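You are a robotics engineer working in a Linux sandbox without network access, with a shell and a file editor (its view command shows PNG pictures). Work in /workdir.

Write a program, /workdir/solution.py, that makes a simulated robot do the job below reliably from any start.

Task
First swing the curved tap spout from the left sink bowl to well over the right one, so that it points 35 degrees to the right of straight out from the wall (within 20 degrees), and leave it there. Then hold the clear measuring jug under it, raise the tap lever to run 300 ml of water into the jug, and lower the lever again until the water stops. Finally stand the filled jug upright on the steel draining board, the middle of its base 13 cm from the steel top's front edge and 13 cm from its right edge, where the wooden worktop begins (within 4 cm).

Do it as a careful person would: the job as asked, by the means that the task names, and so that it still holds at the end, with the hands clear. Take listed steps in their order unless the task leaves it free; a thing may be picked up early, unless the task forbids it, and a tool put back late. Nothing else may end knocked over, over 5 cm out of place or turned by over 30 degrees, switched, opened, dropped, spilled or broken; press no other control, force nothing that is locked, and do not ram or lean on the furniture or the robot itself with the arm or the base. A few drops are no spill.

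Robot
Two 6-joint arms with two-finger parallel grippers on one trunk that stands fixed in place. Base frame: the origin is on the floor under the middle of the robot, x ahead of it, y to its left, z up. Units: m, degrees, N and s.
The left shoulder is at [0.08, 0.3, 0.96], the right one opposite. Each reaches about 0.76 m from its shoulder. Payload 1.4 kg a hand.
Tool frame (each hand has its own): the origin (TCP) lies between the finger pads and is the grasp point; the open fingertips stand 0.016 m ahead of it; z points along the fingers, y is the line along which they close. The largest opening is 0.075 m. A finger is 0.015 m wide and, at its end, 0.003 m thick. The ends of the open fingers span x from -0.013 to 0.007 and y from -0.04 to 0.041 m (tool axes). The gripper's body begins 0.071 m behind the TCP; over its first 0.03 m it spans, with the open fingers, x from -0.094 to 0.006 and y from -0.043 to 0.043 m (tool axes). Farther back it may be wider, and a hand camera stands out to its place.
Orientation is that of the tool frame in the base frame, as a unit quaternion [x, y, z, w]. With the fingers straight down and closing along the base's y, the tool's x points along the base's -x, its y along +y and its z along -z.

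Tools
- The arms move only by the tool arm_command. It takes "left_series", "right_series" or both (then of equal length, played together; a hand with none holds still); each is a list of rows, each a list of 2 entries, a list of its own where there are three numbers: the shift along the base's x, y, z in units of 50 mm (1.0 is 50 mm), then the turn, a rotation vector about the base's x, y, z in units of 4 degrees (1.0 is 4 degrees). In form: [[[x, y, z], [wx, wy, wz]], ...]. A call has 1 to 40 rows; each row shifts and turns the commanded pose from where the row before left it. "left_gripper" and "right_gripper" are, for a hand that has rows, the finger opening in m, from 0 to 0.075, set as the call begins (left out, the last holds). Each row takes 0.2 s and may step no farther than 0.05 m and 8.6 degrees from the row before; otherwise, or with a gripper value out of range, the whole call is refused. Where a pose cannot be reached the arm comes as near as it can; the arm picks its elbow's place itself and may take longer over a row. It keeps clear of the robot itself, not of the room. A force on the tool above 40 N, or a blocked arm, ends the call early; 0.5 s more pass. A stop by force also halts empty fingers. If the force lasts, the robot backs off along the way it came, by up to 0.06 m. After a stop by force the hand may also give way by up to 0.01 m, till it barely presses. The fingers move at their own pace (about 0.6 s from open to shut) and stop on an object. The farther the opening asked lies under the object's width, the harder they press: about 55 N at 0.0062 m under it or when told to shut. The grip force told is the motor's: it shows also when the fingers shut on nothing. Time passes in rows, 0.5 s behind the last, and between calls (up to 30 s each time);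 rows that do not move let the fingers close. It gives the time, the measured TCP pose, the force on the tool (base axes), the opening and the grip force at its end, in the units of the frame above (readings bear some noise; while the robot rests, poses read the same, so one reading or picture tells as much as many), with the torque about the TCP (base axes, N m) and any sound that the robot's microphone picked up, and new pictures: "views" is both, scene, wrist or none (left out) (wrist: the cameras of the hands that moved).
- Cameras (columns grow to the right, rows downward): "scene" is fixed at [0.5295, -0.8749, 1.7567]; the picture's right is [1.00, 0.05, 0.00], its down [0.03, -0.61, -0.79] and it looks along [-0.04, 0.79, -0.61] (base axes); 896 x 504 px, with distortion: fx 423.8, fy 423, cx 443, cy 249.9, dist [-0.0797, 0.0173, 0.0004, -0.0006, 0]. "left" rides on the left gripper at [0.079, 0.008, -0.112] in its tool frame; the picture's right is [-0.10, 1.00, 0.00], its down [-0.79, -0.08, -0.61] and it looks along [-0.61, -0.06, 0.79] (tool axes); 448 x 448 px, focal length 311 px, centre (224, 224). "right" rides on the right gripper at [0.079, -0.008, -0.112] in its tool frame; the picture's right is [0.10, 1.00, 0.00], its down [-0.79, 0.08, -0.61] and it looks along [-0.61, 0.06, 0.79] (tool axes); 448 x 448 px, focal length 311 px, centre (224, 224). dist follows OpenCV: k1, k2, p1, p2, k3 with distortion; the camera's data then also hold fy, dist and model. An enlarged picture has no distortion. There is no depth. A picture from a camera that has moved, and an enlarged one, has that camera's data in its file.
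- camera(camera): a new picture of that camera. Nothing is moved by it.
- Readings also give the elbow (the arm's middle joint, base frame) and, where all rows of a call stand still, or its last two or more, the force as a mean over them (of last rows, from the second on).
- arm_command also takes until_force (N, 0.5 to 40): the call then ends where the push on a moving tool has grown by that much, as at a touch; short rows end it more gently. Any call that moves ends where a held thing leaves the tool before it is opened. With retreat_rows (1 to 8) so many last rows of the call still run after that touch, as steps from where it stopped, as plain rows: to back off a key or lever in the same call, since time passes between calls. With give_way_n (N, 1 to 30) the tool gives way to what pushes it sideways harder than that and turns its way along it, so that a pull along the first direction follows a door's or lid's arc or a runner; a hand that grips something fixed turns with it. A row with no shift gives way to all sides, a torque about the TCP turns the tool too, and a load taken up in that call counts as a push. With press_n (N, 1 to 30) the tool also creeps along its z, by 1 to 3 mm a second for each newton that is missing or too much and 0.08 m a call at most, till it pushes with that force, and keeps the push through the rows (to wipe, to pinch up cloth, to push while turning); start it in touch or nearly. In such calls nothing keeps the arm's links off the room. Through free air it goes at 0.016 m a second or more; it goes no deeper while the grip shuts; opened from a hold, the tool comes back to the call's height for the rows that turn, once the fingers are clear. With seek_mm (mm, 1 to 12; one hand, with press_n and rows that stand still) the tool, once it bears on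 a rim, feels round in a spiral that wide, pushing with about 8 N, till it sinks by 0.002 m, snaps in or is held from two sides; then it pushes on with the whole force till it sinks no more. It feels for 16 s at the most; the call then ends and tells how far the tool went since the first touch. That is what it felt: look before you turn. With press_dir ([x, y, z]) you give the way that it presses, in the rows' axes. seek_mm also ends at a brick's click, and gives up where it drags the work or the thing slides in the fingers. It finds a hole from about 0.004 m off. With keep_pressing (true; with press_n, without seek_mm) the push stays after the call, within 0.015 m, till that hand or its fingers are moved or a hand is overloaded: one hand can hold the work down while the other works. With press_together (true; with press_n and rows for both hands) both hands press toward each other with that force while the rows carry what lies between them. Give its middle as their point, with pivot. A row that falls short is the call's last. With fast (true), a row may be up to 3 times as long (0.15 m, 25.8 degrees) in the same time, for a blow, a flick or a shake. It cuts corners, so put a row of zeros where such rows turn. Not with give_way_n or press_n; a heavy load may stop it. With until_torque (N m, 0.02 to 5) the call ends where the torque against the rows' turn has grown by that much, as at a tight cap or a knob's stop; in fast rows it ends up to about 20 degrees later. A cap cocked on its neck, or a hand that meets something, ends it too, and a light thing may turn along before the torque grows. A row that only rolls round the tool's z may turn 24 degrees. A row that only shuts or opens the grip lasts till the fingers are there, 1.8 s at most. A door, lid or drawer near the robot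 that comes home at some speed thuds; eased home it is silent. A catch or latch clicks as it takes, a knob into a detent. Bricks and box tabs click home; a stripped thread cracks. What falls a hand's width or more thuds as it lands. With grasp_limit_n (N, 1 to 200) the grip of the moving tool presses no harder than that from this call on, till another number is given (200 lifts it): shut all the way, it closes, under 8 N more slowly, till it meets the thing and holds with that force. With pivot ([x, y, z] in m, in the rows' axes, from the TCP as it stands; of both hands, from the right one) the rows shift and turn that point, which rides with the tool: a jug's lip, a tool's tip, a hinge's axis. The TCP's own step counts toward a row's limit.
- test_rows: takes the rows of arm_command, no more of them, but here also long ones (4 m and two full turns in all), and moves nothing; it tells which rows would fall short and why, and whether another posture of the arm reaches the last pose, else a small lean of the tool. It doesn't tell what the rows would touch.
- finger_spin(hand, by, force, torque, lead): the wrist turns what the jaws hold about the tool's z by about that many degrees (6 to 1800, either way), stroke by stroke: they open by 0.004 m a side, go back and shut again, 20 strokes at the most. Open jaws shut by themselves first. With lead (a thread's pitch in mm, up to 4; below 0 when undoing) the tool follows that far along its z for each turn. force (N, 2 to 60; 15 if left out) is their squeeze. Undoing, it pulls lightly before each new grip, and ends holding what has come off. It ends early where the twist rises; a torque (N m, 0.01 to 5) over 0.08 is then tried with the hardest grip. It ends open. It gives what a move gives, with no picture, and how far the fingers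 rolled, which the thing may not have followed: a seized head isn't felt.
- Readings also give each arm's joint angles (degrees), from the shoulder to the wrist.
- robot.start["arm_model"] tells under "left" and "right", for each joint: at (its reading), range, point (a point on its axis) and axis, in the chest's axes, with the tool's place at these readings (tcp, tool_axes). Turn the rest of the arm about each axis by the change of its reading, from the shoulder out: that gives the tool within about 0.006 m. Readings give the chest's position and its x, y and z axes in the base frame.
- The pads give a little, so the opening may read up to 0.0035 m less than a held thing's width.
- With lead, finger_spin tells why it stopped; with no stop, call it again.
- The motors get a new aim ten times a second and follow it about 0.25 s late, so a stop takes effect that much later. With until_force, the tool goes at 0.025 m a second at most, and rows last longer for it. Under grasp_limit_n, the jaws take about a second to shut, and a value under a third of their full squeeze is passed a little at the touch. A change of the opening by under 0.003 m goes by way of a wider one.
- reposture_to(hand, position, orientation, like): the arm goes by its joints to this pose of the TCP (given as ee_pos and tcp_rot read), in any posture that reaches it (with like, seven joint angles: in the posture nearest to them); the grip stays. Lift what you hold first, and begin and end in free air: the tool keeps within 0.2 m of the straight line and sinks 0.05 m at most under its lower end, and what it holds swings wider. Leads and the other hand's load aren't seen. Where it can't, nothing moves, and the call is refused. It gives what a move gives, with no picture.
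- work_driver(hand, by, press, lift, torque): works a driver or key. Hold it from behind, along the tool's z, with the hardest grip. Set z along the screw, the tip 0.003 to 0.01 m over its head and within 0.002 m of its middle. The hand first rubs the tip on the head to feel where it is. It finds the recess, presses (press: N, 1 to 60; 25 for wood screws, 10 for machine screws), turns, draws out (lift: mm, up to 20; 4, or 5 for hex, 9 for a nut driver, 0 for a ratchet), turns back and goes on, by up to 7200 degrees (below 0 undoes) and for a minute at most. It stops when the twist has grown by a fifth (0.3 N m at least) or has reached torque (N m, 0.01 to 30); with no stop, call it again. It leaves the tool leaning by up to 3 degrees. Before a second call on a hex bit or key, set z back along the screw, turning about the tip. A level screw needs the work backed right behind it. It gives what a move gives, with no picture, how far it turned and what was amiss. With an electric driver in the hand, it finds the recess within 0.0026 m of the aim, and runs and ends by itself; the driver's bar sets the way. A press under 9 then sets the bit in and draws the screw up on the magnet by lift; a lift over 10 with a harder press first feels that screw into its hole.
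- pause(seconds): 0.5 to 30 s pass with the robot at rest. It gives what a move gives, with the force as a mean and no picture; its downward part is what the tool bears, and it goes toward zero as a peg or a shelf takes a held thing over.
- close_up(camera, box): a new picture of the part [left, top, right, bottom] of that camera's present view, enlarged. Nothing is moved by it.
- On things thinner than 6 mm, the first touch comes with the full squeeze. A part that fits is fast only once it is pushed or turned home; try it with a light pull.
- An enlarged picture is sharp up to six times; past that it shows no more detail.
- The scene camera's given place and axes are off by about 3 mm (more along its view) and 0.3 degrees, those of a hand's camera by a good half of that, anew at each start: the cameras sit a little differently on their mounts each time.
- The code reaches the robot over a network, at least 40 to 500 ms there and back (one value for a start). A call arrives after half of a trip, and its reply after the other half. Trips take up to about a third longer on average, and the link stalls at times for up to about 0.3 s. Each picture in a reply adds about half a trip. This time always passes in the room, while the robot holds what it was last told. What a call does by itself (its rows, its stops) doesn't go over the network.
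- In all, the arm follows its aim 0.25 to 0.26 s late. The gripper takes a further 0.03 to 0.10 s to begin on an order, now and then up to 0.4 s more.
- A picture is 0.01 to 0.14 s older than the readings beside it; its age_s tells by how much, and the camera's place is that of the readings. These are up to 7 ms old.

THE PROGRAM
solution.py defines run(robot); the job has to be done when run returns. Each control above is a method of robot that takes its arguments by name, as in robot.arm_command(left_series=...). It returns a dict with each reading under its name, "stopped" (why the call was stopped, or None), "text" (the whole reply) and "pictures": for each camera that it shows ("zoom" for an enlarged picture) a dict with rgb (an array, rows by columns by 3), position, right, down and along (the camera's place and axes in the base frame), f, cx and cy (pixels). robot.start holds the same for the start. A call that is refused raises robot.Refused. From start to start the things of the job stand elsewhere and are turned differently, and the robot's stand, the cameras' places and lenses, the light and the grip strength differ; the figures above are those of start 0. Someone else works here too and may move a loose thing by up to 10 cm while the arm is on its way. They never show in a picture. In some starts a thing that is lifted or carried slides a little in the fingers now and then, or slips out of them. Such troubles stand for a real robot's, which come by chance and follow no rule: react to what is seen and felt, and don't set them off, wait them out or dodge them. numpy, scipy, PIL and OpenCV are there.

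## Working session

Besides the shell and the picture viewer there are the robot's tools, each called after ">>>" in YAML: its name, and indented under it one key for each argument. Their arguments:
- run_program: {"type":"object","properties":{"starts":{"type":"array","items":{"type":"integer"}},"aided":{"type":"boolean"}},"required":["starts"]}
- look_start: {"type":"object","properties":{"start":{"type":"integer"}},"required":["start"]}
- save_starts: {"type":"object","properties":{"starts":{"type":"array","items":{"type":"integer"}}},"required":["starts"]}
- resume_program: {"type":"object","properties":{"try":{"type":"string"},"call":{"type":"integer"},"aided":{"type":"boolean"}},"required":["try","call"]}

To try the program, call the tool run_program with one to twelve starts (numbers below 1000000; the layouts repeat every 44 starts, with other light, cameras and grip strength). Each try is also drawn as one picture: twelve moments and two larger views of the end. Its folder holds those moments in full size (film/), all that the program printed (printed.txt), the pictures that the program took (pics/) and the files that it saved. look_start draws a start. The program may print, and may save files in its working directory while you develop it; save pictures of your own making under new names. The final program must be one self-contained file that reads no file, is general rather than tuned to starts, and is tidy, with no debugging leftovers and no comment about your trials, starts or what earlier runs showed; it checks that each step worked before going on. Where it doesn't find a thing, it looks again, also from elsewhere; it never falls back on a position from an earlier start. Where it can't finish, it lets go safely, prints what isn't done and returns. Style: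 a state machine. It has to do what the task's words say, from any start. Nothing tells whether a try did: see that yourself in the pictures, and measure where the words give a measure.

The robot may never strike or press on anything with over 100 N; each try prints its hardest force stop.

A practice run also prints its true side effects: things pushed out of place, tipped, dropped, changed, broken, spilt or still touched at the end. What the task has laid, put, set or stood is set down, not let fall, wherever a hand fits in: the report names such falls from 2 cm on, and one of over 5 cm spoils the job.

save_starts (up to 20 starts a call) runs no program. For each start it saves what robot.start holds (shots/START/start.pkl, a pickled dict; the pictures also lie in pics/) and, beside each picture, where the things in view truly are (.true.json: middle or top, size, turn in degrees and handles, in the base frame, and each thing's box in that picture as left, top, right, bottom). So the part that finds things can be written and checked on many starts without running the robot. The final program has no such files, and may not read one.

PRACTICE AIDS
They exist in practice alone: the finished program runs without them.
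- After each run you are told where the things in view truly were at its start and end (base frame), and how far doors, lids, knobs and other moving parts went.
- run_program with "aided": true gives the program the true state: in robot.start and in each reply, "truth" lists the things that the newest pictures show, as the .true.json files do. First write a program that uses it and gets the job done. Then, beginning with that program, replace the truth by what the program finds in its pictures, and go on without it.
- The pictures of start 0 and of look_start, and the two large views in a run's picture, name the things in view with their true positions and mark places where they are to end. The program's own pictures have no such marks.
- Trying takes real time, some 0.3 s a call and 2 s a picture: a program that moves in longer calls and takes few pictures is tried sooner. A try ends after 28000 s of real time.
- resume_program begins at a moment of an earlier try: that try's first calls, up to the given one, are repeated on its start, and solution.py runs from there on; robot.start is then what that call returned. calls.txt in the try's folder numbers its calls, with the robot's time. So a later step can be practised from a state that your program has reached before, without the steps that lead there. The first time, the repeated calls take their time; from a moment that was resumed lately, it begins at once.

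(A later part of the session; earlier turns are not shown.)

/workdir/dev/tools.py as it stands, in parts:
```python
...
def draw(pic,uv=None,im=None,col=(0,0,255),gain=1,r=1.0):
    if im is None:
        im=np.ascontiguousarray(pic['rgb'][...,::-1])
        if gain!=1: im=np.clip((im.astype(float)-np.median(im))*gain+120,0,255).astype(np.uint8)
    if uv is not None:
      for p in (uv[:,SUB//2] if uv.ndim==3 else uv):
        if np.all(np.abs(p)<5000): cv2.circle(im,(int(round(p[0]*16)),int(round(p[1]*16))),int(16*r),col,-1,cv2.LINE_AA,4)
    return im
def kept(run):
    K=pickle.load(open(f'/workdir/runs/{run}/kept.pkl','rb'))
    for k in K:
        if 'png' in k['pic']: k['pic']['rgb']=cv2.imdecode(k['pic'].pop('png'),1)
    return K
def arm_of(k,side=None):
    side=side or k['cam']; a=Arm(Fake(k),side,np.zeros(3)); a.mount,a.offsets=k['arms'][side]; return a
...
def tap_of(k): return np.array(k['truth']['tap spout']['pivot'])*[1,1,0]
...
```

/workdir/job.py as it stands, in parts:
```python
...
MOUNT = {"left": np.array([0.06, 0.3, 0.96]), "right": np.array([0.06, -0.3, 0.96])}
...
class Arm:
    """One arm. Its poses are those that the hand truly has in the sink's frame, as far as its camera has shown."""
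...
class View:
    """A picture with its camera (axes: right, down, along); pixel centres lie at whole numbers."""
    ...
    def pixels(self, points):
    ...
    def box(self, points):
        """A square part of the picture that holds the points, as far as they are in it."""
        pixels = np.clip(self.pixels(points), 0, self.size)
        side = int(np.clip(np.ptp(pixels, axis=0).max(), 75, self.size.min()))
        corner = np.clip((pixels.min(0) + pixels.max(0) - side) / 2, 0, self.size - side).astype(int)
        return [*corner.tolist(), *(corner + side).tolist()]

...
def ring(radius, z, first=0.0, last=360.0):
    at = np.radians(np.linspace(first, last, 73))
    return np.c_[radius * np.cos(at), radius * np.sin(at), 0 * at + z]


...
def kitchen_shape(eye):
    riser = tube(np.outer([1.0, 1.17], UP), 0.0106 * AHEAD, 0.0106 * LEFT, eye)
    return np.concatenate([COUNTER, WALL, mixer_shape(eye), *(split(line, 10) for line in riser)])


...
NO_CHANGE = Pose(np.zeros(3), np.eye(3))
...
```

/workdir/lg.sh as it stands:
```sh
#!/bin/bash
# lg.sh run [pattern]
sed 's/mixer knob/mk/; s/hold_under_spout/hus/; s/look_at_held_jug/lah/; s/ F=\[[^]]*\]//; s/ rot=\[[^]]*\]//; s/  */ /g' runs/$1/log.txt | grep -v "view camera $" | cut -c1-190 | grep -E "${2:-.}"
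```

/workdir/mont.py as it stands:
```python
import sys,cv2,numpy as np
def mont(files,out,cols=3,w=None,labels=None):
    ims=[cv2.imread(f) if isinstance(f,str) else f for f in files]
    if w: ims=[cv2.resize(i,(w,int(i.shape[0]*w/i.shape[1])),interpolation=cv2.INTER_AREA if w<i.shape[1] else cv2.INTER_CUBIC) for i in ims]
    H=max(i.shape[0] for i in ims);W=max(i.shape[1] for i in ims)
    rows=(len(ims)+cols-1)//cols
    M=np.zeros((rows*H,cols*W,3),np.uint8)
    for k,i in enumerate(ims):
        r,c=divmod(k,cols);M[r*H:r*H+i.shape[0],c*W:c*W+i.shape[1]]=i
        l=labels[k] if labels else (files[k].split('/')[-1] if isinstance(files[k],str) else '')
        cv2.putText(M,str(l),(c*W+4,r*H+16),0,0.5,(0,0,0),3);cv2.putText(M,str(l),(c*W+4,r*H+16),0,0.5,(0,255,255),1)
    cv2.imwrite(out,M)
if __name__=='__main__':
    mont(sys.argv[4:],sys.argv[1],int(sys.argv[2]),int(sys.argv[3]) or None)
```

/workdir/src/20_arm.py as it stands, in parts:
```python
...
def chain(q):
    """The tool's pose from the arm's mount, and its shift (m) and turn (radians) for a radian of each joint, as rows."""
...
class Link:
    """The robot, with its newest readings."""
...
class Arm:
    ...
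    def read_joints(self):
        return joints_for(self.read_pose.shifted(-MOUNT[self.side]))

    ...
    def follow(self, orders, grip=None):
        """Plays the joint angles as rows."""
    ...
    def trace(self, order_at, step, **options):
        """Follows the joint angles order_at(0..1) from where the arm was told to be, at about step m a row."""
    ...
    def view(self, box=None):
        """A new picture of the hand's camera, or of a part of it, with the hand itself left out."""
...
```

>>> run_program:
  starts: [1,4,6,15]
  aided: true

```text
start 1: the program ran to its end; ended at 467 s after 190 calls; force stops 0; side effects: none; picture: runs/017_start1/film.png
truly, at the start (base frame, m): tap spout middle [0.753, 0.364, 1.173], turned to -45.0 degrees (shut 35.0, open -45.0); measuring jug middle [0.469, -0.202, 0.969], turned 77.0 degrees; steel draining board top [0.515, -0.17, 0.897], turned -90.0 degrees; power button middle [0.331, -0.363, 0.79], slid to -0.0 (shut 0.0, open 0.002)
truly, at the end (base frame, m): tap spout middle [0.746, 0.3, 1.173], turned to 32.5 degrees (shut 35.0, open -45.0); measuring jug middle [0.431, -0.227, 0.969], turned -144.0 degrees; steel draining board top [0.515, -0.17, 0.897], turned -90.0 degrees
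truly, parts that move: tap spout turns from 35 (shut) to -45 (open) degrees: -45 at the start, -45 to 32.5 on the way, 32.5 at the end; power button slides from 0 (shut) to 2 (open) mm: -0 at the start, -0 to -0 on the way, -0 at the end; tap lever turns from 0 (shut) to 32 (open) degrees: 0 at the start, 0 to 0 on the way, 0 at the end; tap mixer knob turns from 0 (shut) to 60 (open) degrees: 0 at the start, 0 to 0 on the way, 0 at the end
Can't go on: leave lever was tried too often.
Not done: running 300 ml into the jug (it holds 0 ml); standing the jug at its place on the board.

start 4: the program ran to its end; ended at 239 s after 94 calls; force stops 0; side effects: none; picture: runs/017_start4/film.png
truly, at the start (base frame, m): tap spout middle [0.753, 0.114, 1.173], turned to -45.0 degrees (shut 35.0, open -45.0); measuring jug middle [0.41, -0.476, 0.969], turned -124.0 degrees; steel draining board top [0.515, -0.42, 0.897], turned -90.0 degrees; power button middle [0.331, -0.614, 0.79], slid to -0.0 (shut 0.0, open 0.002)
truly, at the end (base frame, m): tap spout middle [0.748, 0.048, 1.173], turned to 34.9 degrees (shut 35.0, open -45.0); measuring jug middle [0.427, -0.457, 0.969], turned 130.0 degrees; steel draining board top [0.515, -0.42, 0.897], turned -90.0 degrees
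truly, parts that move: tap spout turns from 35 (shut) to -45 (open) degrees: -45 at the start, -45 to 34.9 on the way, 34.9 at the end; power button slides from 0 (shut) to 2 (open) mm: -0 at the start, -0 to -0 on the way, -0 at the end; tap lever turns from 0 (shut) to 32 (open) degrees: 0 at the start, 0 to 0.1 on the way, -0 at the end; tap mixer knob turns from 0 (shut) to 60 (open) degrees: 0 at the start, -1.9 to 0 on the way, -1.1 at the end
Done: the jug holds 301 ml.

start 6: the program ran to its end; ended at 266 s after 102 calls; force stops 0; side effects: none; picture: runs/017_start6/film.png
truly, at the start (base frame, m): tap spout middle [0.753, 0.164, 1.173], turned to -45.0 degrees (shut 35.0, open -45.0); measuring jug middle [0.531, -0.336, 0.969], turned -167.0 degrees; steel draining board top [0.515, -0.37, 0.897], turned -90.0 degrees; power button middle [0.331, -0.564, 0.79], slid to -0.0 (shut 0.0, open 0.002); tap mixer knob middle [0.79, 0.193, 0.96], turned to 0.0 degrees (shut 0.0, open 60.0); tap lever middle [0.79, 0.187, 1.007], turned to 0.0 degrees (shut 0.0, open 32.0); wire drying rack middle [0.675, 0.653, 0.907], turned -90.0 degrees; left sink door middle [0.344, 0.416, 0.503], turned to 0.0 degrees (shut 0.0, open 105.0); dish soap bottle middle [0.895, 0.124, 0.984], turned -52.0 degrees; dish soap bottle middle [0.863, 0.064, 0.987], turned -43.0 degrees
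truly, at the end (base frame, m): tap spout middle [0.747, 0.099, 1.173], turned to 34.0 degrees (shut 35.0, open -45.0); measuring jug middle [0.424, -0.411, 0.969], turned 136.0 degrees; steel draining board top [0.515, -0.37, 0.897], turned -90.0 degrees
truly, parts that move: tap spout turns from 35 (shut) to -45 (open) degrees: -45 at the start, -45 to 34 on the way, 34 at the end; power button slides from 0 (shut) to 2 (open) mm: -0 at the start, -0 to -0 on the way, -0 at the end; tap mixer knob turns from 0 (shut) to 60 (open) degrees: 0 at the start, -2.9 to 0 on the way, -2.8 at the end; tap lever turns from 0 (shut) to 32 (open) degrees: 0 at the start, 0 to 0.2 on the way, -0 at the end; left sink door turns from 0 (shut) to 105 (open) degrees: 0 at the start, 0 to 0 on the way, 0 at the end
Done: the jug holds 309 ml.

start 15: the program ran to its end; ended at 361 s after 145 calls; force stops 0; side effects: none; picture: runs/017_start15/film.png
truly, at the start (base frame, m): tap spout middle [0.753, 0.364, 1.173], turned to -45.0 degrees (shut 35.0, open -45.0); measuring jug middle [0.403, -0.216, 0.969], turned -110.0 degrees; steel draining board top [0.515, -0.17, 0.897], turned -90.0 degrees; power button middle [0.331, -0.363, 0.79], slid to -0.0 (shut 0.0, open 0.002); tumbler middle [0.52, -0.61, 0.946], turned -90.0 degrees; mug middle [0.48, -0.77, 0.947], turned 150.0 degrees
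truly, at the end (base frame, m): tap spout middle [0.747, 0.298, 1.173], turned to 34.6 degrees (shut 35.0, open -45.0); measuring jug middle [0.42, -0.219, 0.969], turned 172.0 degrees; steel draining board top [0.515, -0.17, 0.897], turned -90.0 degrees; tap lever middle [0.791, 0.387, 1.007], turned to -0.0 degrees (shut 0.0, open 32.0)
truly, parts that move: tap spout turns from 35 (shut) to -45 (open) degrees: -45 at the start, -45 to 34.6 on the way, 34.6 at the end; power button slides from 0 (shut) to 2 (open) mm: -0 at the start, -0 to -0 on the way, -0 at the end; tap lever turns from 0 (shut) to 32 (open) degrees: 0 at the start, 0 to 0.1 on the way, -0 at the end; tap mixer knob turns from 0 (shut) to 60 (open) degrees: 0 at the start, -1.6 to 0 on the way, -1.6 at the end
Can't go on: hold under spout was tried too often.
Not done: running 300 ml into the jug (it holds 199 ml); standing the jug at its place on the board.
```

```bash
cd /workdir && ./lg.sh 017_start1 | sed -n '/take_jug/,$p' | head -70
```

```text
#45 t=131.3 take_jug/swing r at=[-0.461 -0.51 1.108] err=[1 1 0] gap=0.0749 
#46 t=134.1 take_jug/glide r at=[-0.461 -0.509 0.981] err=[0 1 3] gap=0.0749 
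#47 take_jug/see_jug/look/view camera TRUE jug [-0.332 -0.533] yaw 170.0 tilt 0 foot 0.897 spout 32.5 lever 0.0 mk 0.0
 > look right 0.33 [-1. -0. 1.] [-0.5 0.1 0.2]
 > see jug 0.19 [-0.33 -0.533 0.896] 170
#48 t=138.1 take_jug/glide r at=[-0.454 -0.512 0.979] err=[0 0 1] gap=0.0749 
#49 t=140.7 take_jug/glide r at=[-0.398 -0.523 0.975] err=[-3 -1 -3] gap=0.0749 
#50 t=141.8 take_jug/settle r at=[-0.395 -0.523 0.978] err=[-3 -1 -3] gap=0.0749 
#51 t=143.5 take_jug/set_grip r at=[-0.394 -0.522 0.978] err=[-2 -1 -3] gap=0.0183 
#52 take_jug/see_held_jug/look/view camera TRUE jug [-0.326 -0.533] yaw 170.0 tilt 0 foot 0.897 spout 32.5 lever 0.0 mk 0.0
 > look right 0.32 [-1. -1. -1.] [0. 0.1 0.3]
 > seat 0.18 [-4.7 -0.3 -2.3 -0.2 1.3 0.1]
#53 t=147.0 take_jug/carry/glide r at=[-0.396 -0.525 1.006] err=[ -5 -1 -17] gap=0.0183 
#54 hus/see_held_jug/look/view camera TRUE jug [-0.328 -0.534] yaw 171.0 tilt 3 foot 0.917 spout 32.5 lever 0.0 mk 0.0
 > look right 0.32 [-0. 1. -1.] [-0.1 0.1 0.1]
 > seat 0.19 [-5.5 -0.4 -2.5 -0.2 1.4 0.1]
#55 t=155.1 hus/carry/glide r at=[-0.239 -0.187 1.018] err=[ -4 -6 -16] gap=0.0183 
#56 hus/see_held_jug/look/view camera TRUE jug [-0.184 -0.142] yaw -139.0 tilt 3 foot 0.924 spout 32.5 lever 0.0 mk 0.0
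 > look right 0.22 [-0. -3. -4.] [-0.7 0.8 -0.6]
 > seat 0.21 [-6.7 0.2 -3.5 0.3 1.7 0.3]
#57 t=159.4 hus/carry/glide r at=[-0.196 -0.149 0.958] err=[ -6 -4 -17] gap=0.0183 
#58 t=160.5 hus/carry/settle r at=[-0.192 -0.147 0.955] err=[ -5 -3 -14] gap=0.0183 
#59 hus/see_held_jug/look/view camera TRUE jug [-0.139 -0.097] yaw -138.0 tilt 2 foot 0.869 spout 32.5 lever 0.0 mk 0.0
 > look right 0.19 [ 1. 0. -1.] [-0.2 0. 0.4]
 > seat 0.25 [-6.8 -0.1 -3.1 -0.1 1.1 -0.1]
 > under [ 1. 1. -2.] 0.024037351684068082
#60 t=163.3 grip_lever/swing l at=[-0.243 0.032 1.091] err=[-4 -1 -5] gap=0.0501 
#61 t=165.5 grip_lever/glide l at=[-0.163 0.041 1.055] err=[-3 -1 0] gap=0.0501 
#62 grip_lever/look/view camera TRUE jug [-0.139 -0.097] yaw -138.0 tilt 2 foot 0.869 spout 32.5 lever 0.0 mk 0.0
 > look left 0.35 [-1. 0. -2.] [-0.1 0. 0.2]
#63 t=168.5 grip_lever/glide l at=[-0.073 0.053 1.03 ] err=[-2 2 4] gap=0.0501 
#64 grip_lever/look/view camera TRUE jug [-0.139 -0.097] yaw -138.0 tilt 2 foot 0.868 spout 32.5 lever 0.0 mk 0.0
 > look left 0.3 [-3. 2. -2.] [ 0.1 0.2 -0. ]
#65 t=174.8 grip_lever/glide l at=[-0.002 0.061 1.006] err=[ 0 2 -10] gap=0.0501 
#66 t=176.0 grip_lever/settle l at=[-0.004 0.058 1.024] err=[ 0 3 -2] gap=0.0501 
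#67 t=177.4 grip_lever/settle l at=[-0.003 0.058 1.014] err=[ 0 2 -4] gap=0.0501 
#68 t=179.2 grip_lever/set_grip l at=[-0.004 0.057 1.005] err=[ -2 2 -13] gap=0.0002 
#69 t=180.9 leave_lever/set_grip l at=[-0.003 0.058 1.016] err=[ 0 2 -2] gap=0.0498 
#70 t=186.8 leave_lever/glide l at=[-0.071 0.051 1.015] err=[ 1 0 -10] gap=0.0498 
#71 t=190.3 leave_lever/glide l at=[-0.239 0.033 1.096] err=[ 3 -1 0] gap=0.0498 
#72 hus/see_held_jug/look/view camera TRUE jug [-0.139 -0.098] yaw -138.0 tilt 2 foot 0.866 spout 32.5 lever 0.0 mk 0.0
 > look right 0.19 [-1. -2. 0.] [-0. 0. 0.]
 > seat 0.26 [-7.2 -0.1 -2.9 -0.3 1. -0.2]
#73 t=194.3 hus/carry/glide r at=[-0.194 -0.149 0.954] err=[ -4 -4 -24] gap=0.0183 
#74 t=195.5 hus/carry/settle r at=[-0.193 -0.148 0.958] err=[ -5 -6 -22] gap=0.0183 
#75 hus/see_held_jug/look/view camera TRUE jug [-0.139 -0.099] yaw -138.0 tilt 1 foot 0.874 spout 32.5 lever 0.0 mk 0.0
 > look right 0.19 [ 2. -0. -0.] [ 0.1 0. -0.1]
 > seat 0.25 [-7.6 -0.2 -2.8 -0.2 1.1 -0.1]
 > under [-0. -2. 1.] 0.024850944615211635
#76 t=199.2 grip_lever/swing l at=[-0.239 0.033 1.094] err=[ 3 0 -1] gap=0.0498 
#77 t=201.4 grip_lever/glide l at=[-0.166 0.041 1.052] err=[-4 -1 -4] gap=0.0498 
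#78 grip_lever/look/view camera TRUE jug [-0.139 -0.099] yaw -138.0 tilt 1 foot 0.875 spout 32.5 lever 0.0 mk 0.0
 > look left 0.35 [ 2. -2. 1.] [-0. -0.2 0. ]
#79 t=204.3 grip_lever/glide l at=[-0.075 0.051 1.03 ] err=[-2 1 4] gap=0.0498 
#80 grip_lever/look/view camera TRUE jug [-0.139 -0.099] yaw -138.0 tilt 1 foot 0.875 spout 32.5 lever 0.0 mk 0.0
 > look left 0.33 [-1. -1. -0.] [-0.1 0.2 0.1]
#81 t=211.3 grip_lever/glide l at=[-0.001 0.058 1.001] err=[ 1 -1 -15] gap=0.0498 stopped in row 26 (left hand): the arm was blocked; the commanded pose is now the measured one {'stopped in 
#82 t=212.6 leave_lever/set_grip l at=[-0.002 0.059 0.991] err=[ -2 1 -10] gap=0.0498 
#83 t=218.8 leave_lever/glide l at=[-0.072 0.051 1.011] err=[ 0 0 -14] gap=0.0498 
#84 t=222.4 leave_lever/glide l at=[-0.24 0.033 1.091] err=[ 2 0 -5] gap=0.0498 
#85 hus/see_held_jug/look/view camera TRUE jug [-0.144 -0.103] yaw -138.0 tilt 2 foot 0.86 spout 32.5 lever 0.0 mk 0.0
 > look right 0.18 [0. 0. 0.] [0. 0. 0.]
 > seat 0.25 [-7.3 -0. -2.7 -0.2 1.1 0. ]
#86 t=227.9 hus/carry/glide r at=[-0.193 -0.148 0.948] err=[ -3 -3 -30] gap=0.0183 
#87 t=229.1 hus/carry/settle r at=[-0.191 -0.149 0.952] err=[ -2 -4 -34] gap=0.0183 
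#88 t=230.2 hus/carry/settle r at=[-0.191 -0.146 0.952] err=[ 0 -3 -37] gap=0.0183 
#89 hus/see_held_jug/look/view camera TRUE jug [-0.138 -0.097] yaw -138.0 tilt 2 foot 0.868 spout 32.5 lever 0.0 mk 0.0
 > look right 0.2 [-1. -2. -0.] [-0. 0.1 -0.2]
 > seat 0.26 [-7.6 -0.3 -3. -0.4 1. -0.1]
 > under [ 0. -1. -4.] 0.02489321916532541
```

```bash
cd /workdir && ./lg.sh 017_start15 | sed -n '/hus/,$p' | grep -v "look right\|pause\|view close_up\|look left" | head -90
```

```text
#43 hus/see_held_jug/look/view camera TRUE jug [-0.328 -0.533] yaw -150.0 tilt 3 foot 0.917 spout 34.6 lever 0.0 mk 0.0
 > seat 0.18 [-5.1 0.6 -3.3 0.2 1.3 0.4]
#44 t=117.5 hus/carry/glide r at=[-0.239 -0.188 1.019] err=[ -4 -7 -15] gap=0.0182 
#45 hus/see_held_jug/look/view camera TRUE jug [-0.187 -0.145] yaw -139.0 tilt 3 foot 0.924 spout 34.6 lever 0.0 mk 0.0
 > seat 0.21 [-5.4 0.1 -4.8 -0.1 1.8 0.4]
#46 t=122.2 hus/carry/glide r at=[-0.197 -0.152 0.953] err=[ -8 -5 -17] gap=0.0182 
#47 t=123.5 hus/carry/settle r at=[-0.192 -0.149 0.952] err=[ -8 -4 -15] gap=0.0182 
#48 hus/see_held_jug/look/view camera TRUE jug [-0.141 -0.104] yaw -139.0 tilt 4 foot 0.865 spout 34.6 lever 0.0 mk 0.0
 > seat 0.25 [-4.8 0.3 -4.1 0. 1.6 0.1]
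 > under [-1. 1. 2.] 0.031198286688854316
#49 t=126.3 grip_lever/swing l at=[-0.237 0.034 1.093] err=[-4 0 -3] gap=0.05 
#50 t=128.4 grip_lever/glide l at=[-0.158 0.041 1.053] err=[-4 -1 -3] gap=0.05 
#51 grip_lever/look/view camera TRUE jug [-0.14 -0.104] yaw -139.0 tilt 4 foot 0.864 spout 34.6 lever 0.0 mk 0.0
#52 t=131.2 grip_lever/glide l at=[-0.068 0.052 1.031] err=[-3 1 5] gap=0.05 
#53 grip_lever/look/view camera TRUE jug [-0.14 -0.104] yaw -139.0 tilt 4 foot 0.864 spout 34.6 lever 0.0 mk 0.0
#54 t=136.2 grip_lever/glide l at=[0.003 0.059 1.024] err=[-2 0 8] gap=0.05 
#55 t=137.3 grip_lever/settle l at=[0.006 0.059 1.016] err=[-1 0 8] gap=0.05 
#56 t=138.9 grip_lever/set_grip l at=[0.006 0.06 1.017] err=[-1 1 9] gap=0.0085 
 > dose 16 9 81 1.0
#57 t=142.8 fill/turn_lever l at=[0.007 0.059 1.017] err=[0 3 9] gap=0.0086 
#59 fill/see_water/look/view camera TRUE jug [-0.14 -0.105] yaw -140.0 tilt 4 foot 0.863 spout 34.6 lever -0.0 mk -0.8
 > seat 0.25 [-3.5 0.5 -3.6 0.2 1.6 0.2]
 > seat 0.25 [-4.6 0.4 -3. 0.1 1.1 -0. ]
 > water 75.0 0.47 expected 81
 > dose 16 15 126 0.95
#61 t=153.6 fill/turn_lever l at=[0.007 0.059 1.017] err=[0 3 9] gap=0.0085 
#63 fill/see_water/look/view camera TRUE jug [-0.142 -0.108] yaw -140.0 tilt 2 foot 0.855 spout 34.6 lever -0.0 mk -0.9
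 > seat 0.27 [-4. 0.4 -3.5 0.2 1. 0.2]
 > seat 0.25 [-4.4 0.4 -3.5 0.1 1. 0. ]
 > water 199.06462510186978 0.46 expected 195
 > dose 16 11 96 0.97
#65 t=163.5 fill/turn_lever l at=[0.007 0.059 1.017] err=[1 3 9] gap=0.0085 
#67 fill/see_water/look/view camera TRUE jug [-0.147 -0.112] yaw -140.0 tilt 1 foot 0.829 spout 34.6 lever -0.0 mk -1.4
 > seat 0.25 [-4.4 0.6 -4. -0. 1.2 -0. ]
 > seat 0.25 [-4.4 0.6 -2.7 0.2 1. 0. ]
 > water 307.7812849007508 0.16 expected 292
#70 fill/see_water/look/view camera TRUE jug [-0.147 -0.112] yaw -140.0 tilt 1 foot 0.828 spout 34.6 lever -0.0 mk -1.4
 > seat 0.24 [-4.9 0.4 -3.2 0. 1.2 0.2]
 > seat 0.24 [-4.8 0.3 -2.6 0.1 1.1 0.2]
 > water 306.8100849007508 0.17 expected 292
#72 t=172.7 leave_lever/turn_lever l at=[0.007 0.059 1.017] err=[0 3 9] gap=0.0085 
#73 t=174.2 leave_lever/set_grip l at=[0.007 0.058 1.012] err=[0 2 4] gap=0.05 
#74 t=179.1 leave_lever/glide l at=[-0.063 0.051 1.017] err=[ 2 -1 -9] gap=0.05 
#75 t=182.5 leave_lever/glide l at=[-0.23 0.033 1.098] err=[ 3 -1 2] gap=0.05 
#77 leave_lever/see_water/look/view camera TRUE jug [-0.147 -0.113] yaw -140.0 tilt 2 foot 0.825 spout 34.6 lever -0.0 mk -1.0
 > seat 0.23 [-5.1 0.5 -3.1 0.2 1. 0.2]
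 > seat 0.23 [-4.5 0.5 -2.5 0.1 0.8 0.1]
 > water 215.06462510186978 0.01 expected 199
#80 leave_lever/see_water/look/view camera TRUE jug [-0.147 -0.113] yaw -140.0 tilt 2 foot 0.825 spout 34.6 lever -0.0 mk -1.0
 > seat 0.23 [-4.5 0.5 -2.5 0.1 0.8 0.1]
 > seat 0.22 [-5. 0.4 -2.4 0.1 0.7 -0.1]
 > water 214.06462510186978 0.02 expected 199
#82 hus/see_held_jug/look/view camera TRUE jug [-0.147 -0.113] yaw -140.0 tilt 2 foot 0.824 spout 34.6 lever -0.0 mk -1.0
 > seat 0.23 [-4.8 0.3 -3.5 0.2 1.1 0.1]
#83 t=193.5 hus/carry/glide r at=[-0.202 -0.16 0.926] err=[-14 -14 -66] gap=0.0184 
#84 t=195.1 hus/carry/settle r at=[-0.19 -0.149 0.944] err=[ -8 -10 -70] gap=0.0184 
#85 hus/see_held_jug/look/view camera TRUE jug [-0.133 -0.098] yaw -141.0 tilt 8 foot 0.845 spout 34.6 lever -0.0 mk -1.0
 > seat 0.23 [-5.7 0.2 -0.7 0.1 1.6 0. ]
 > under [ 6. 11. -10.] 0.026654005074880138
#86 t=201.7 hus/carry/glide r at=[-0.203 -0.158 0.909] err=[-15 -12 -80] gap=0.0184 
#87 t=203.2 hus/carry/settle r at=[-0.193 -0.151 0.945] err=[-11 -8 -81] gap=0.0184 
#88 hus/see_held_jug/look/view camera TRUE jug [-0.138 -0.101] yaw -139.0 tilt 5 foot 0.866 spout 34.6 lever -0.0 mk -1.0
 > seat 0.24 [-5.2 0.7 -2.8 0.1 0.8 0.1]
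 > under [2. 3. 5.] 0.02892294120357152
#89 t=207.3 grip_lever/swing l at=[-0.231 0.033 1.097] err=[2 0 1] gap=0.05 
#90 t=209.4 grip_lever/glide l at=[-0.159 0.042 1.054] err=[-5 -1 -1] gap=0.05 
#91 grip_lever/look/view camera TRUE jug [-0.138 -0.101] yaw -139.0 tilt 5 foot 0.867 spout 34.6 lever -0.0 mk -1.0
#92 t=212.2 grip_lever/glide l at=[-0.066 0.052 1.033] err=[-2 0 7] gap=0.05 
#93 grip_lever/look/view camera TRUE jug [-0.138 -0.102] yaw -139.0 tilt 5 foot 0.867 spout 34.6 lever -0.0 mk -1.0
#94 t=217.7 grip_lever/glide l at=[0.003 0.059 1.024] err=[-2 0 8] gap=0.05 
#95 t=218.8 grip_lever/settle l at=[0.005 0.058 1.015] err=[-2 -1 7] gap=0.05 
#96 t=220.4 grip_lever/set_grip l at=[0.005 0.059 1.015] err=[-2 -1 8] gap=0.0089 
 > dose 16 17 142 0.69
#97 t=225.8 fill/turn_lever l at=[0.006 0.056 1.016] err=[-1 -1 8] gap=0.0089 
#99 fill/see_water/look/view camera TRUE jug [-0.141 -0.104] yaw -139.0 tilt 1 foot 0.862 spout 34.6 lever -0.0 mk -1.5
 > seat 0.23 [-5.3 0.6 -3.7 -0.1 -1.1 0.2]
 > seat 0.23 [-5. 0.2 -2.8 0.1 -1.9 -0. ]
 > water 232.23093743157108 -0.03 expected 296
#102 fill/see_water/look/view camera TRUE jug [-0.141 -0.104] yaw -139.0 tilt 1 foot 0.861 spout 34.6 lever -0.0 mk -1.6
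 > seat 0.22 [-5.2 0.5 -2.7 0.1 -2. 0.1]
 > seat 0.24 [-5.5 0.3 -2.2 0.1 -2.6 0. ]
 > water 442.9877374315711 0.24 expected 296
#104 t=241.4 leave_lever/turn_lever l at=[0.006 0.056 1.015] err=[ 0 -1 8] gap=0.0089 
#105 t=242.9 leave_lever/set_grip l at=[0.006 0.057 1.015] err=[-1 0 8] gap=0.0497 
#106 t=247.8 leave_lever/glide l at=[-0.062 0.051 1.017] err=[ 3 0 -9] gap=0.0497 
#107 t=251.1 leave_lever/glide l at=[-0.23 0.034 1.098] err=[4 1 2] gap=0.0497 
#109 leave_lever/see_water/look/view camera TRUE jug [-0.141 -0.105] yaw -139.0 tilt 1 foot 0.857 spout 34.6 lever -0.0 mk -1.6
 > seat 0.2 [-5.8 0.6 -2.5 0.2 -3. -0.1]
 > seat 0.22 [-6. 0.5 -1.8 0.1 -3.4 -0. ]
 > water 191.06462510186978 -0.14 expected 199
```

```bash
cd /workdir && sed -n 64,69p runs/017_start1/calls.txt | cut -c1-400; ls runs/017_start1/film; python3 - <<'EOF'
import sys; sys.path.insert(0,'dev')
from tools import *
K=kept('017_start1'); ims=[]
for k in K:
    if k['n'] in (62,64): 
        a=arm_of(k); v=a.view(); print(a.read_joints.round(1),a.offsets.round(1),(a.mount+tap_of(k)-MOUNT['left']).round(3)); ims.append(draw(k['pic'],v.pixels(kitchen_shape(v.camera.p))))
K=kept('017_start15')
for k in K:
    if k['n'] in (60,64,68,100): ims.append(draw(k['pic'],gain=2))
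mont(ims,'v/a.png',3)
EOF
```

```text
64 168.7 s camera
65 174.8 s arm_command
66 176.0 s arm_command
67 177.4 s arm_command
68 179.2 s arm_command
69 180.9 s arm_command
00_0s.png
01_34s.png
02_55s.png
03_84s.png
04_108s.png
05_141s.png
06_175s.png
07_223s.png
08_261s.png
09_329s.png
10_390s.png
11_467s.png
[  6.4  26.3 104.9 -36.5   0.2   3.9] [-0.3 -0.2 -0.2 -7.9 -0.6 -3.9] [-0.033  0.006  0.003]
[  6.5  47.5  76.  -29.5   0.1   4.1] [-0.3 -0.  -0.2 -8.  -0.4 -4. ] [-0.035  0.006  0.002]
```

View /workdir/v/a.png

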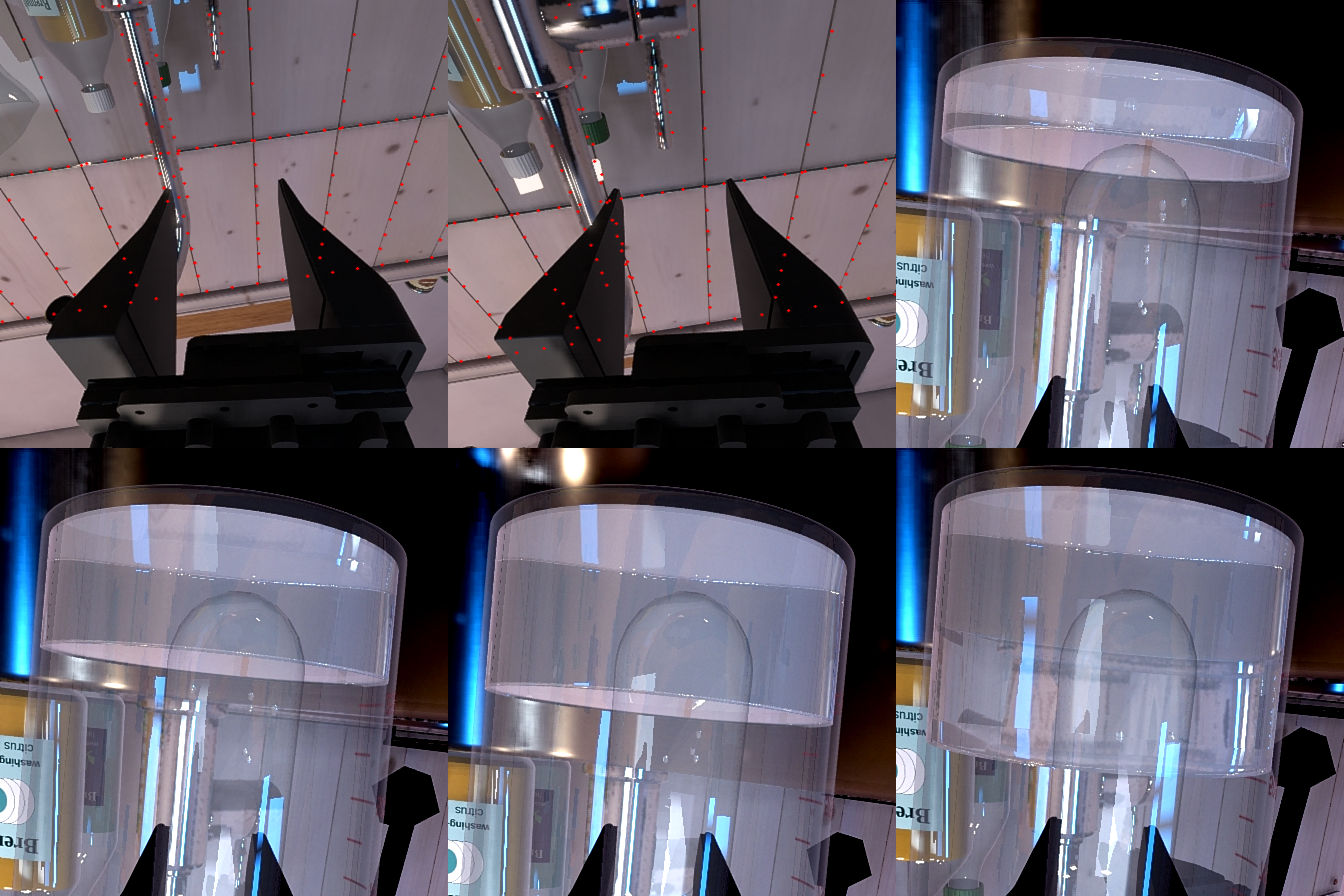

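```bash
cd /workdir && cp solution.py dev/wrapper.py && cat > solution.py <<'EOF'
import sys; sys.path.insert(0,'/workdir/dev')
from harness import *
def run(robot):
    L=Link(robot); a=Arm(L,'left',np.array([.79,.328,0])); np.set_printoptions(suppress=True)
    def show(t):
        r=L.readings; print(t,'told',a.told.round(1),'read',a.read_joints.round(1),r['left_joint angles'],'err',((chain(a.read_joints)[0].p-chain(a.told)[0].p)*1000).round())
    show('start'); q0=a.told.copy(); q0[0]+=8
    a.trace(lambda t:q0,0.02)
    for e in 45,36,31,27,24:
        q=q0.copy(); q[2]=e; q[1]=84-0.5*(e-13.74); q[3]=90-q[1]-e
        try:
            a.trace(lambda t:q,0.012); show(e)
            for i in range(3): a.follow([a.told]*3); show('  hold')
        except Stopped: show('STOP')
EOF
```

```text
(no output)
```

>>> resume_program:
  try: "017_start1"
  call: 63

```text
start 1: the program ran to its end; ended at 195 s after 18 calls; force stops 0; side effects: jug is still touched; picture: runs/018_start1/film.png
truly, at the start (base frame, m): tap spout middle [0.753, 0.364, 1.173], turned to -45.0 degrees (shut 35.0, open -45.0); measuring jug middle [0.469, -0.202, 0.969], turned 77.0 degrees; steel draining board top [0.515, -0.17, 0.897], turned -90.0 degrees; power button middle [0.331, -0.363, 0.79], slid to -0.0 (shut 0.0, open 0.002)
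truly, at the end (base frame, m): tap spout middle [0.746, 0.3, 1.173], turned to 32.3 degrees (shut 35.0, open -45.0); measuring jug middle [0.637, 0.216, 0.93], turned -138.0 degrees; steel draining board top [0.515, -0.17, 0.897], turned -90.0 degrees; tap mixer knob middle [0.79, 0.393, 0.96], turned to 0.0 degrees (shut 0.0, open 60.0); tap lever middle [0.79, 0.387, 1.007], turned to 0.0 degrees (shut 0.0, open 32.0); dish soap bottle middle [0.895, 0.324, 0.984], turned -52.0 degrees; bottle cap middle [0.895, 0.324, 1.064], turned -52.0 degrees; dish soap bottle middle [0.863, 0.264, 0.987], turned -43.0 degrees; bottle cap middle [0.863, 0.264, 1.07], turned -43.0 degrees; sponge cloth middle [0.797, -0.071, 0.899]; scouring sponge middle [0.857, -0.047, 0.924]; wire drying rack middle [0.675, 0.853, 0.907], turned -90.0 degrees
truly, parts that move: tap spout turns from 35 (shut) to -45 (open) degrees: -45 at the start, -45 to 32.3 on the way, 32.3 at the end; power button slides from 0 (shut) to 2 (open) mm: -0 at the start, -0 to -0 on the way, -0 at the end; tap lever turns from 0 (shut) to 32 (open) degrees: 0 at the start, 0 to 0 on the way, 0 at the end; tap mixer knob turns from 0 (shut) to 60 (open) degrees: 0 at the start, 0 to 0 on the way, 0 at the end
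5, 90.2, -4.1] err [ 2. -2.  5.]
  hold told [ 14.5  68.4  45.  -23.4   0.1   4. ] read [ 14.3  68.6  43.6 -22.4   0.1   4.1] [-14.3, 68.6, 0.0, 43.6, -22.5, 90.2, -4.1] err [ 2. -1.  5.]
  hold told [ 14.5  68.4  45.  -23.4   0.1   4. ] read [ 14.3  68.6  43.6 -22.4   0.1   4.1] [-14.3, 68.6, 0.0, 43.6, -22.5, 90.2, -4.1] err [ 2. -1.  5.]
  hold told [ 14.5  68.4  45.  -23.4   0.1   4. ] read [ 14.3  68.6  43.6 -22.4   0.2   4.1] [-14.3, 68.6, 0.0, 43.6, -22.5, 90.2, -4.1] err [ 2. -1.  5.]
36 told [ 14.5  72.9  36.  -18.9   0.1   4. ] read [ 14.3  74.3  33.2 -16.2   0.1   4.2] [-14.3, 74.4, 0.0, 33.1, -16.3, 90.1, -4.1] err [ 2. -1. -6.]
  hold told [ 14.5  72.9  36.  -18.9   0.1   4. ] read [ 14.3  74.2  33.5 -16.8   0.1   4.1] [-14.3, 74.4, 0.0, 33.2, -16.6, 90.1, -4.1] err [ 2. -1. -5.]
  hold told [ 14.5  72.9  36.  -18.9   0.1   4. ] read [ 14.3  74.2  33.5 -16.8   0.2   4. ] [-14.3, 74.4, 0.0, 33.2, -16.6, 90.1, -4.1] err [ 2. -1. -5.]
  hold told [ 14.5  72.9  36.  -18.9   0.1   4. ] read [ 14.3  74.2  33.5 -16.8   0.2   4. ] [-14.3, 74.4, 0.0, 33.2, -16.6, 90.1, -4.1] err [ 2. -1. -5.]
31 told [ 14.5  75.4  31.  -16.4   0.1   4. ] read [ 14.3  79.6  27.  -12.6   0.1   4.1] [-14.3, 79.7, 0.0, 26.8, -12.5, 90.1, -4.1] err [  1.  -2. -37.]
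  hold told [ 14.5  75.4  31.  -16.4   0.1   4. ] read [ 14.3  78.9  27.6 -13.8   0.3   4.1] [-14.3, 79.0, 0.0, 27.2, -13.5, 90.1, -4.1] err [  2.  -1. -27.]
  hold told [ 14.5  75.4  31.  -16.4   0.1   4. ] read [ 14.4  78.9  27.4 -13.6   0.    4.1] [-14.3, 79.0, 0.0, 27.2, -13.5, 90.1, -4.1] err [  2.  -1. -27.]
  hold told [ 14.5  75.4  31.  -16.4   0.1   4. ] read [ 14.3  78.9  27.4 -13.6   0.2   4.2] [-14.3, 79.0, 0.0, 27.3, -13.6, 90.1, -4.1] err [  2.  -1. -27.]
27 told [ 14.5  77.4  27.  -14.4   0.1   4. ] read [14.3 82.2 22.3 -9.6  0.2  4. ] [-14.3, 82.0, 0.0, 22.8, -9.9, 90.1, -4.1] err [ -0.  -2. -43.]
  hold told [ 14.5  77.4  27.  -14.4   0.1   4. ] read [ 14.3  80.1  23.7 -12.1   0.    4.1] [-14.3, 80.4, 0.0, 23.2, -11.8, 90.1, -4.1] err [  1.  -2. -18.]
  hold told [ 14.5  77.4  27.  -14.4   0.1   4. ] read [ 14.3  80.1  23.7 -12.1   0.    4.1] [-14.3, 80.4, 0.0, 23.2, -11.8, 90.1, -4.1] err [  1.  -2. -18.]
  hold told [ 14.5  77.4  27.  -14.4   0.1   4. ] read [ 14.3  80.   23.9 -12.2   0.1   4.1] [-14.3, 80.3, 0.0, 23.3, -11.8, 90.1, -4.1] err [  1.  -1. -18.]
STOP told [14.3 83.9 18.6 -8.2  0.1  4.1] read [14.3 83.9 18.6 -8.2  0.1  4.1] [-14.3, 84.6, 0.0, 17.0, -7.3, 90.1, -4.1] err [0. 0. 0.]
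```

```bash
cd /workdir && cat > solution.py <<'EOF'
import sys; sys.path.insert(0,'/workdir/dev')
from harness import *
def run(robot):
    print(robot.start['left_joint angles'],robot.start['left_ee_pos'])
    a=robot.camera(camera='left')['pictures']['left']; 
    sc=robot.camera(camera='scene')['pictures']['scene']; v=View(sc,NO_CHANGE); box=v.box(np.array([.79,.328+.0585,1.0])+np.r_[ring(.07,-.05),ring(.07,.05)])
    b=robot.close_up(camera='scene',box=box)['pictures']['zoom']
    for i in range(6):
        r=robot.arm_command(left_series=[[[0,0,0],[0,0,0]]],left_gripper=0.05 if i<4 else 0.012); print(r['t'],r['left_joint angles'],r['left_ee_pos'],r['left_finger_gap'])
    c=robot.camera(camera='left')['pictures']['left']; d=robot.close_up(camera='scene',box=box)['pictures']['zoom']
    cv2.imwrite('/workdir/v/a.png',np.hstack([cv2.resize(p['rgb'],(448,448)) for p in(a,c,b,d)])[...,::-1])
EOF
```

```text
(no output)
```

>>> resume_program:
  try: "017_start1"
  call: 67

```text
start 1: the program ran to its end; ended at 182 s after 11 calls; force stops 0; side effects: jug is still touched; picture: runs/019_start1/film.png
truly, at the start (base frame, m): tap spout middle [0.753, 0.364, 1.173], turned to -45.0 degrees (shut 35.0, open -45.0); measuring jug middle [0.469, -0.202, 0.969], turned 77.0 degrees; steel draining board top [0.515, -0.17, 0.897], turned -90.0 degrees; power button middle [0.331, -0.363, 0.79], slid to -0.0 (shut 0.0, open 0.002)
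truly, at the end (base frame, m): tap spout middle [0.746, 0.3, 1.173], turned to 32.3 degrees (shut 35.0, open -45.0); measuring jug middle [0.636, 0.217, 0.932], turned -138.0 degrees; steel draining board top [0.515, -0.17, 0.897], turned -90.0 degrees; tap lever middle [0.79, 0.387, 1.007], turned to 0.0 degrees (shut 0.0, open 32.0); tap mixer knob middle [0.79, 0.393, 0.96], turned to 0.0 degrees (shut 0.0, open 60.0); dish soap bottle middle [0.895, 0.324, 0.984], turned -52.0 degrees; bottle cap middle [0.895, 0.324, 1.064], turned -52.0 degrees; dish soap bottle middle [0.863, 0.264, 0.987], turned -43.0 degrees; bottle cap middle [0.863, 0.264, 1.07], turned -43.0 degrees; sponge cloth middle [0.797, -0.071, 0.899]; scouring sponge middle [0.857, -0.047, 0.924]
truly, parts that move: tap spout turns from 35 (shut) to -45 (open) degrees: -45 at the start, -45 to 32.3 on the way, 32.3 at the end; power button slides from 0 (shut) to 2 (open) mm: -0 at the start, -0 to -0 on the way, -0 at the end; tap lever turns from 0 (shut) to 32 (open) degrees: 0 at the start, 0 to 0 on the way, 0 at the end; tap mixer knob turns from 0 (shut) to 60 (open) degrees: 0 at the start, 0 to 0 on the way, 0 at the end
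[-6.0, 73.3, 0.0, 29.2, -10.1, 90.8, -4.0] [0.8186, 0.3855, 0.9879]
176.8 [-6.0, 73.3, 0.0, 29.8, -10.1, 90.8, -4.0] [0.8179, 0.3853, 0.9833] 0.0499
177.7 [-6.0, 73.3, 0.0, 29.8, -10.1, 90.8, -4.0] [0.8179, 0.3853, 0.9832] 0.0499
178.5 [-6.0, 73.3, 0.0, 29.8, -10.1, 90.8, -4.0] [0.8179, 0.3852, 0.9831] 0.0499
179.4 [-6.0, 73.3, 0.0, 29.8, -10.1, 90.8, -4.0] [0.8179, 0.3852, 0.983] 0.0499
181.0 [-6.1, 72.3, 0.0, 32.2, -11.3, 90.8, -4.0] [0.8164, 0.3856, 0.98] 0.0121
181.9 [-6.1, 72.3, 0.0, 32.2, -11.3, 90.8, -4.0] [0.8164, 0.3856, 0.98] 0.0121
```

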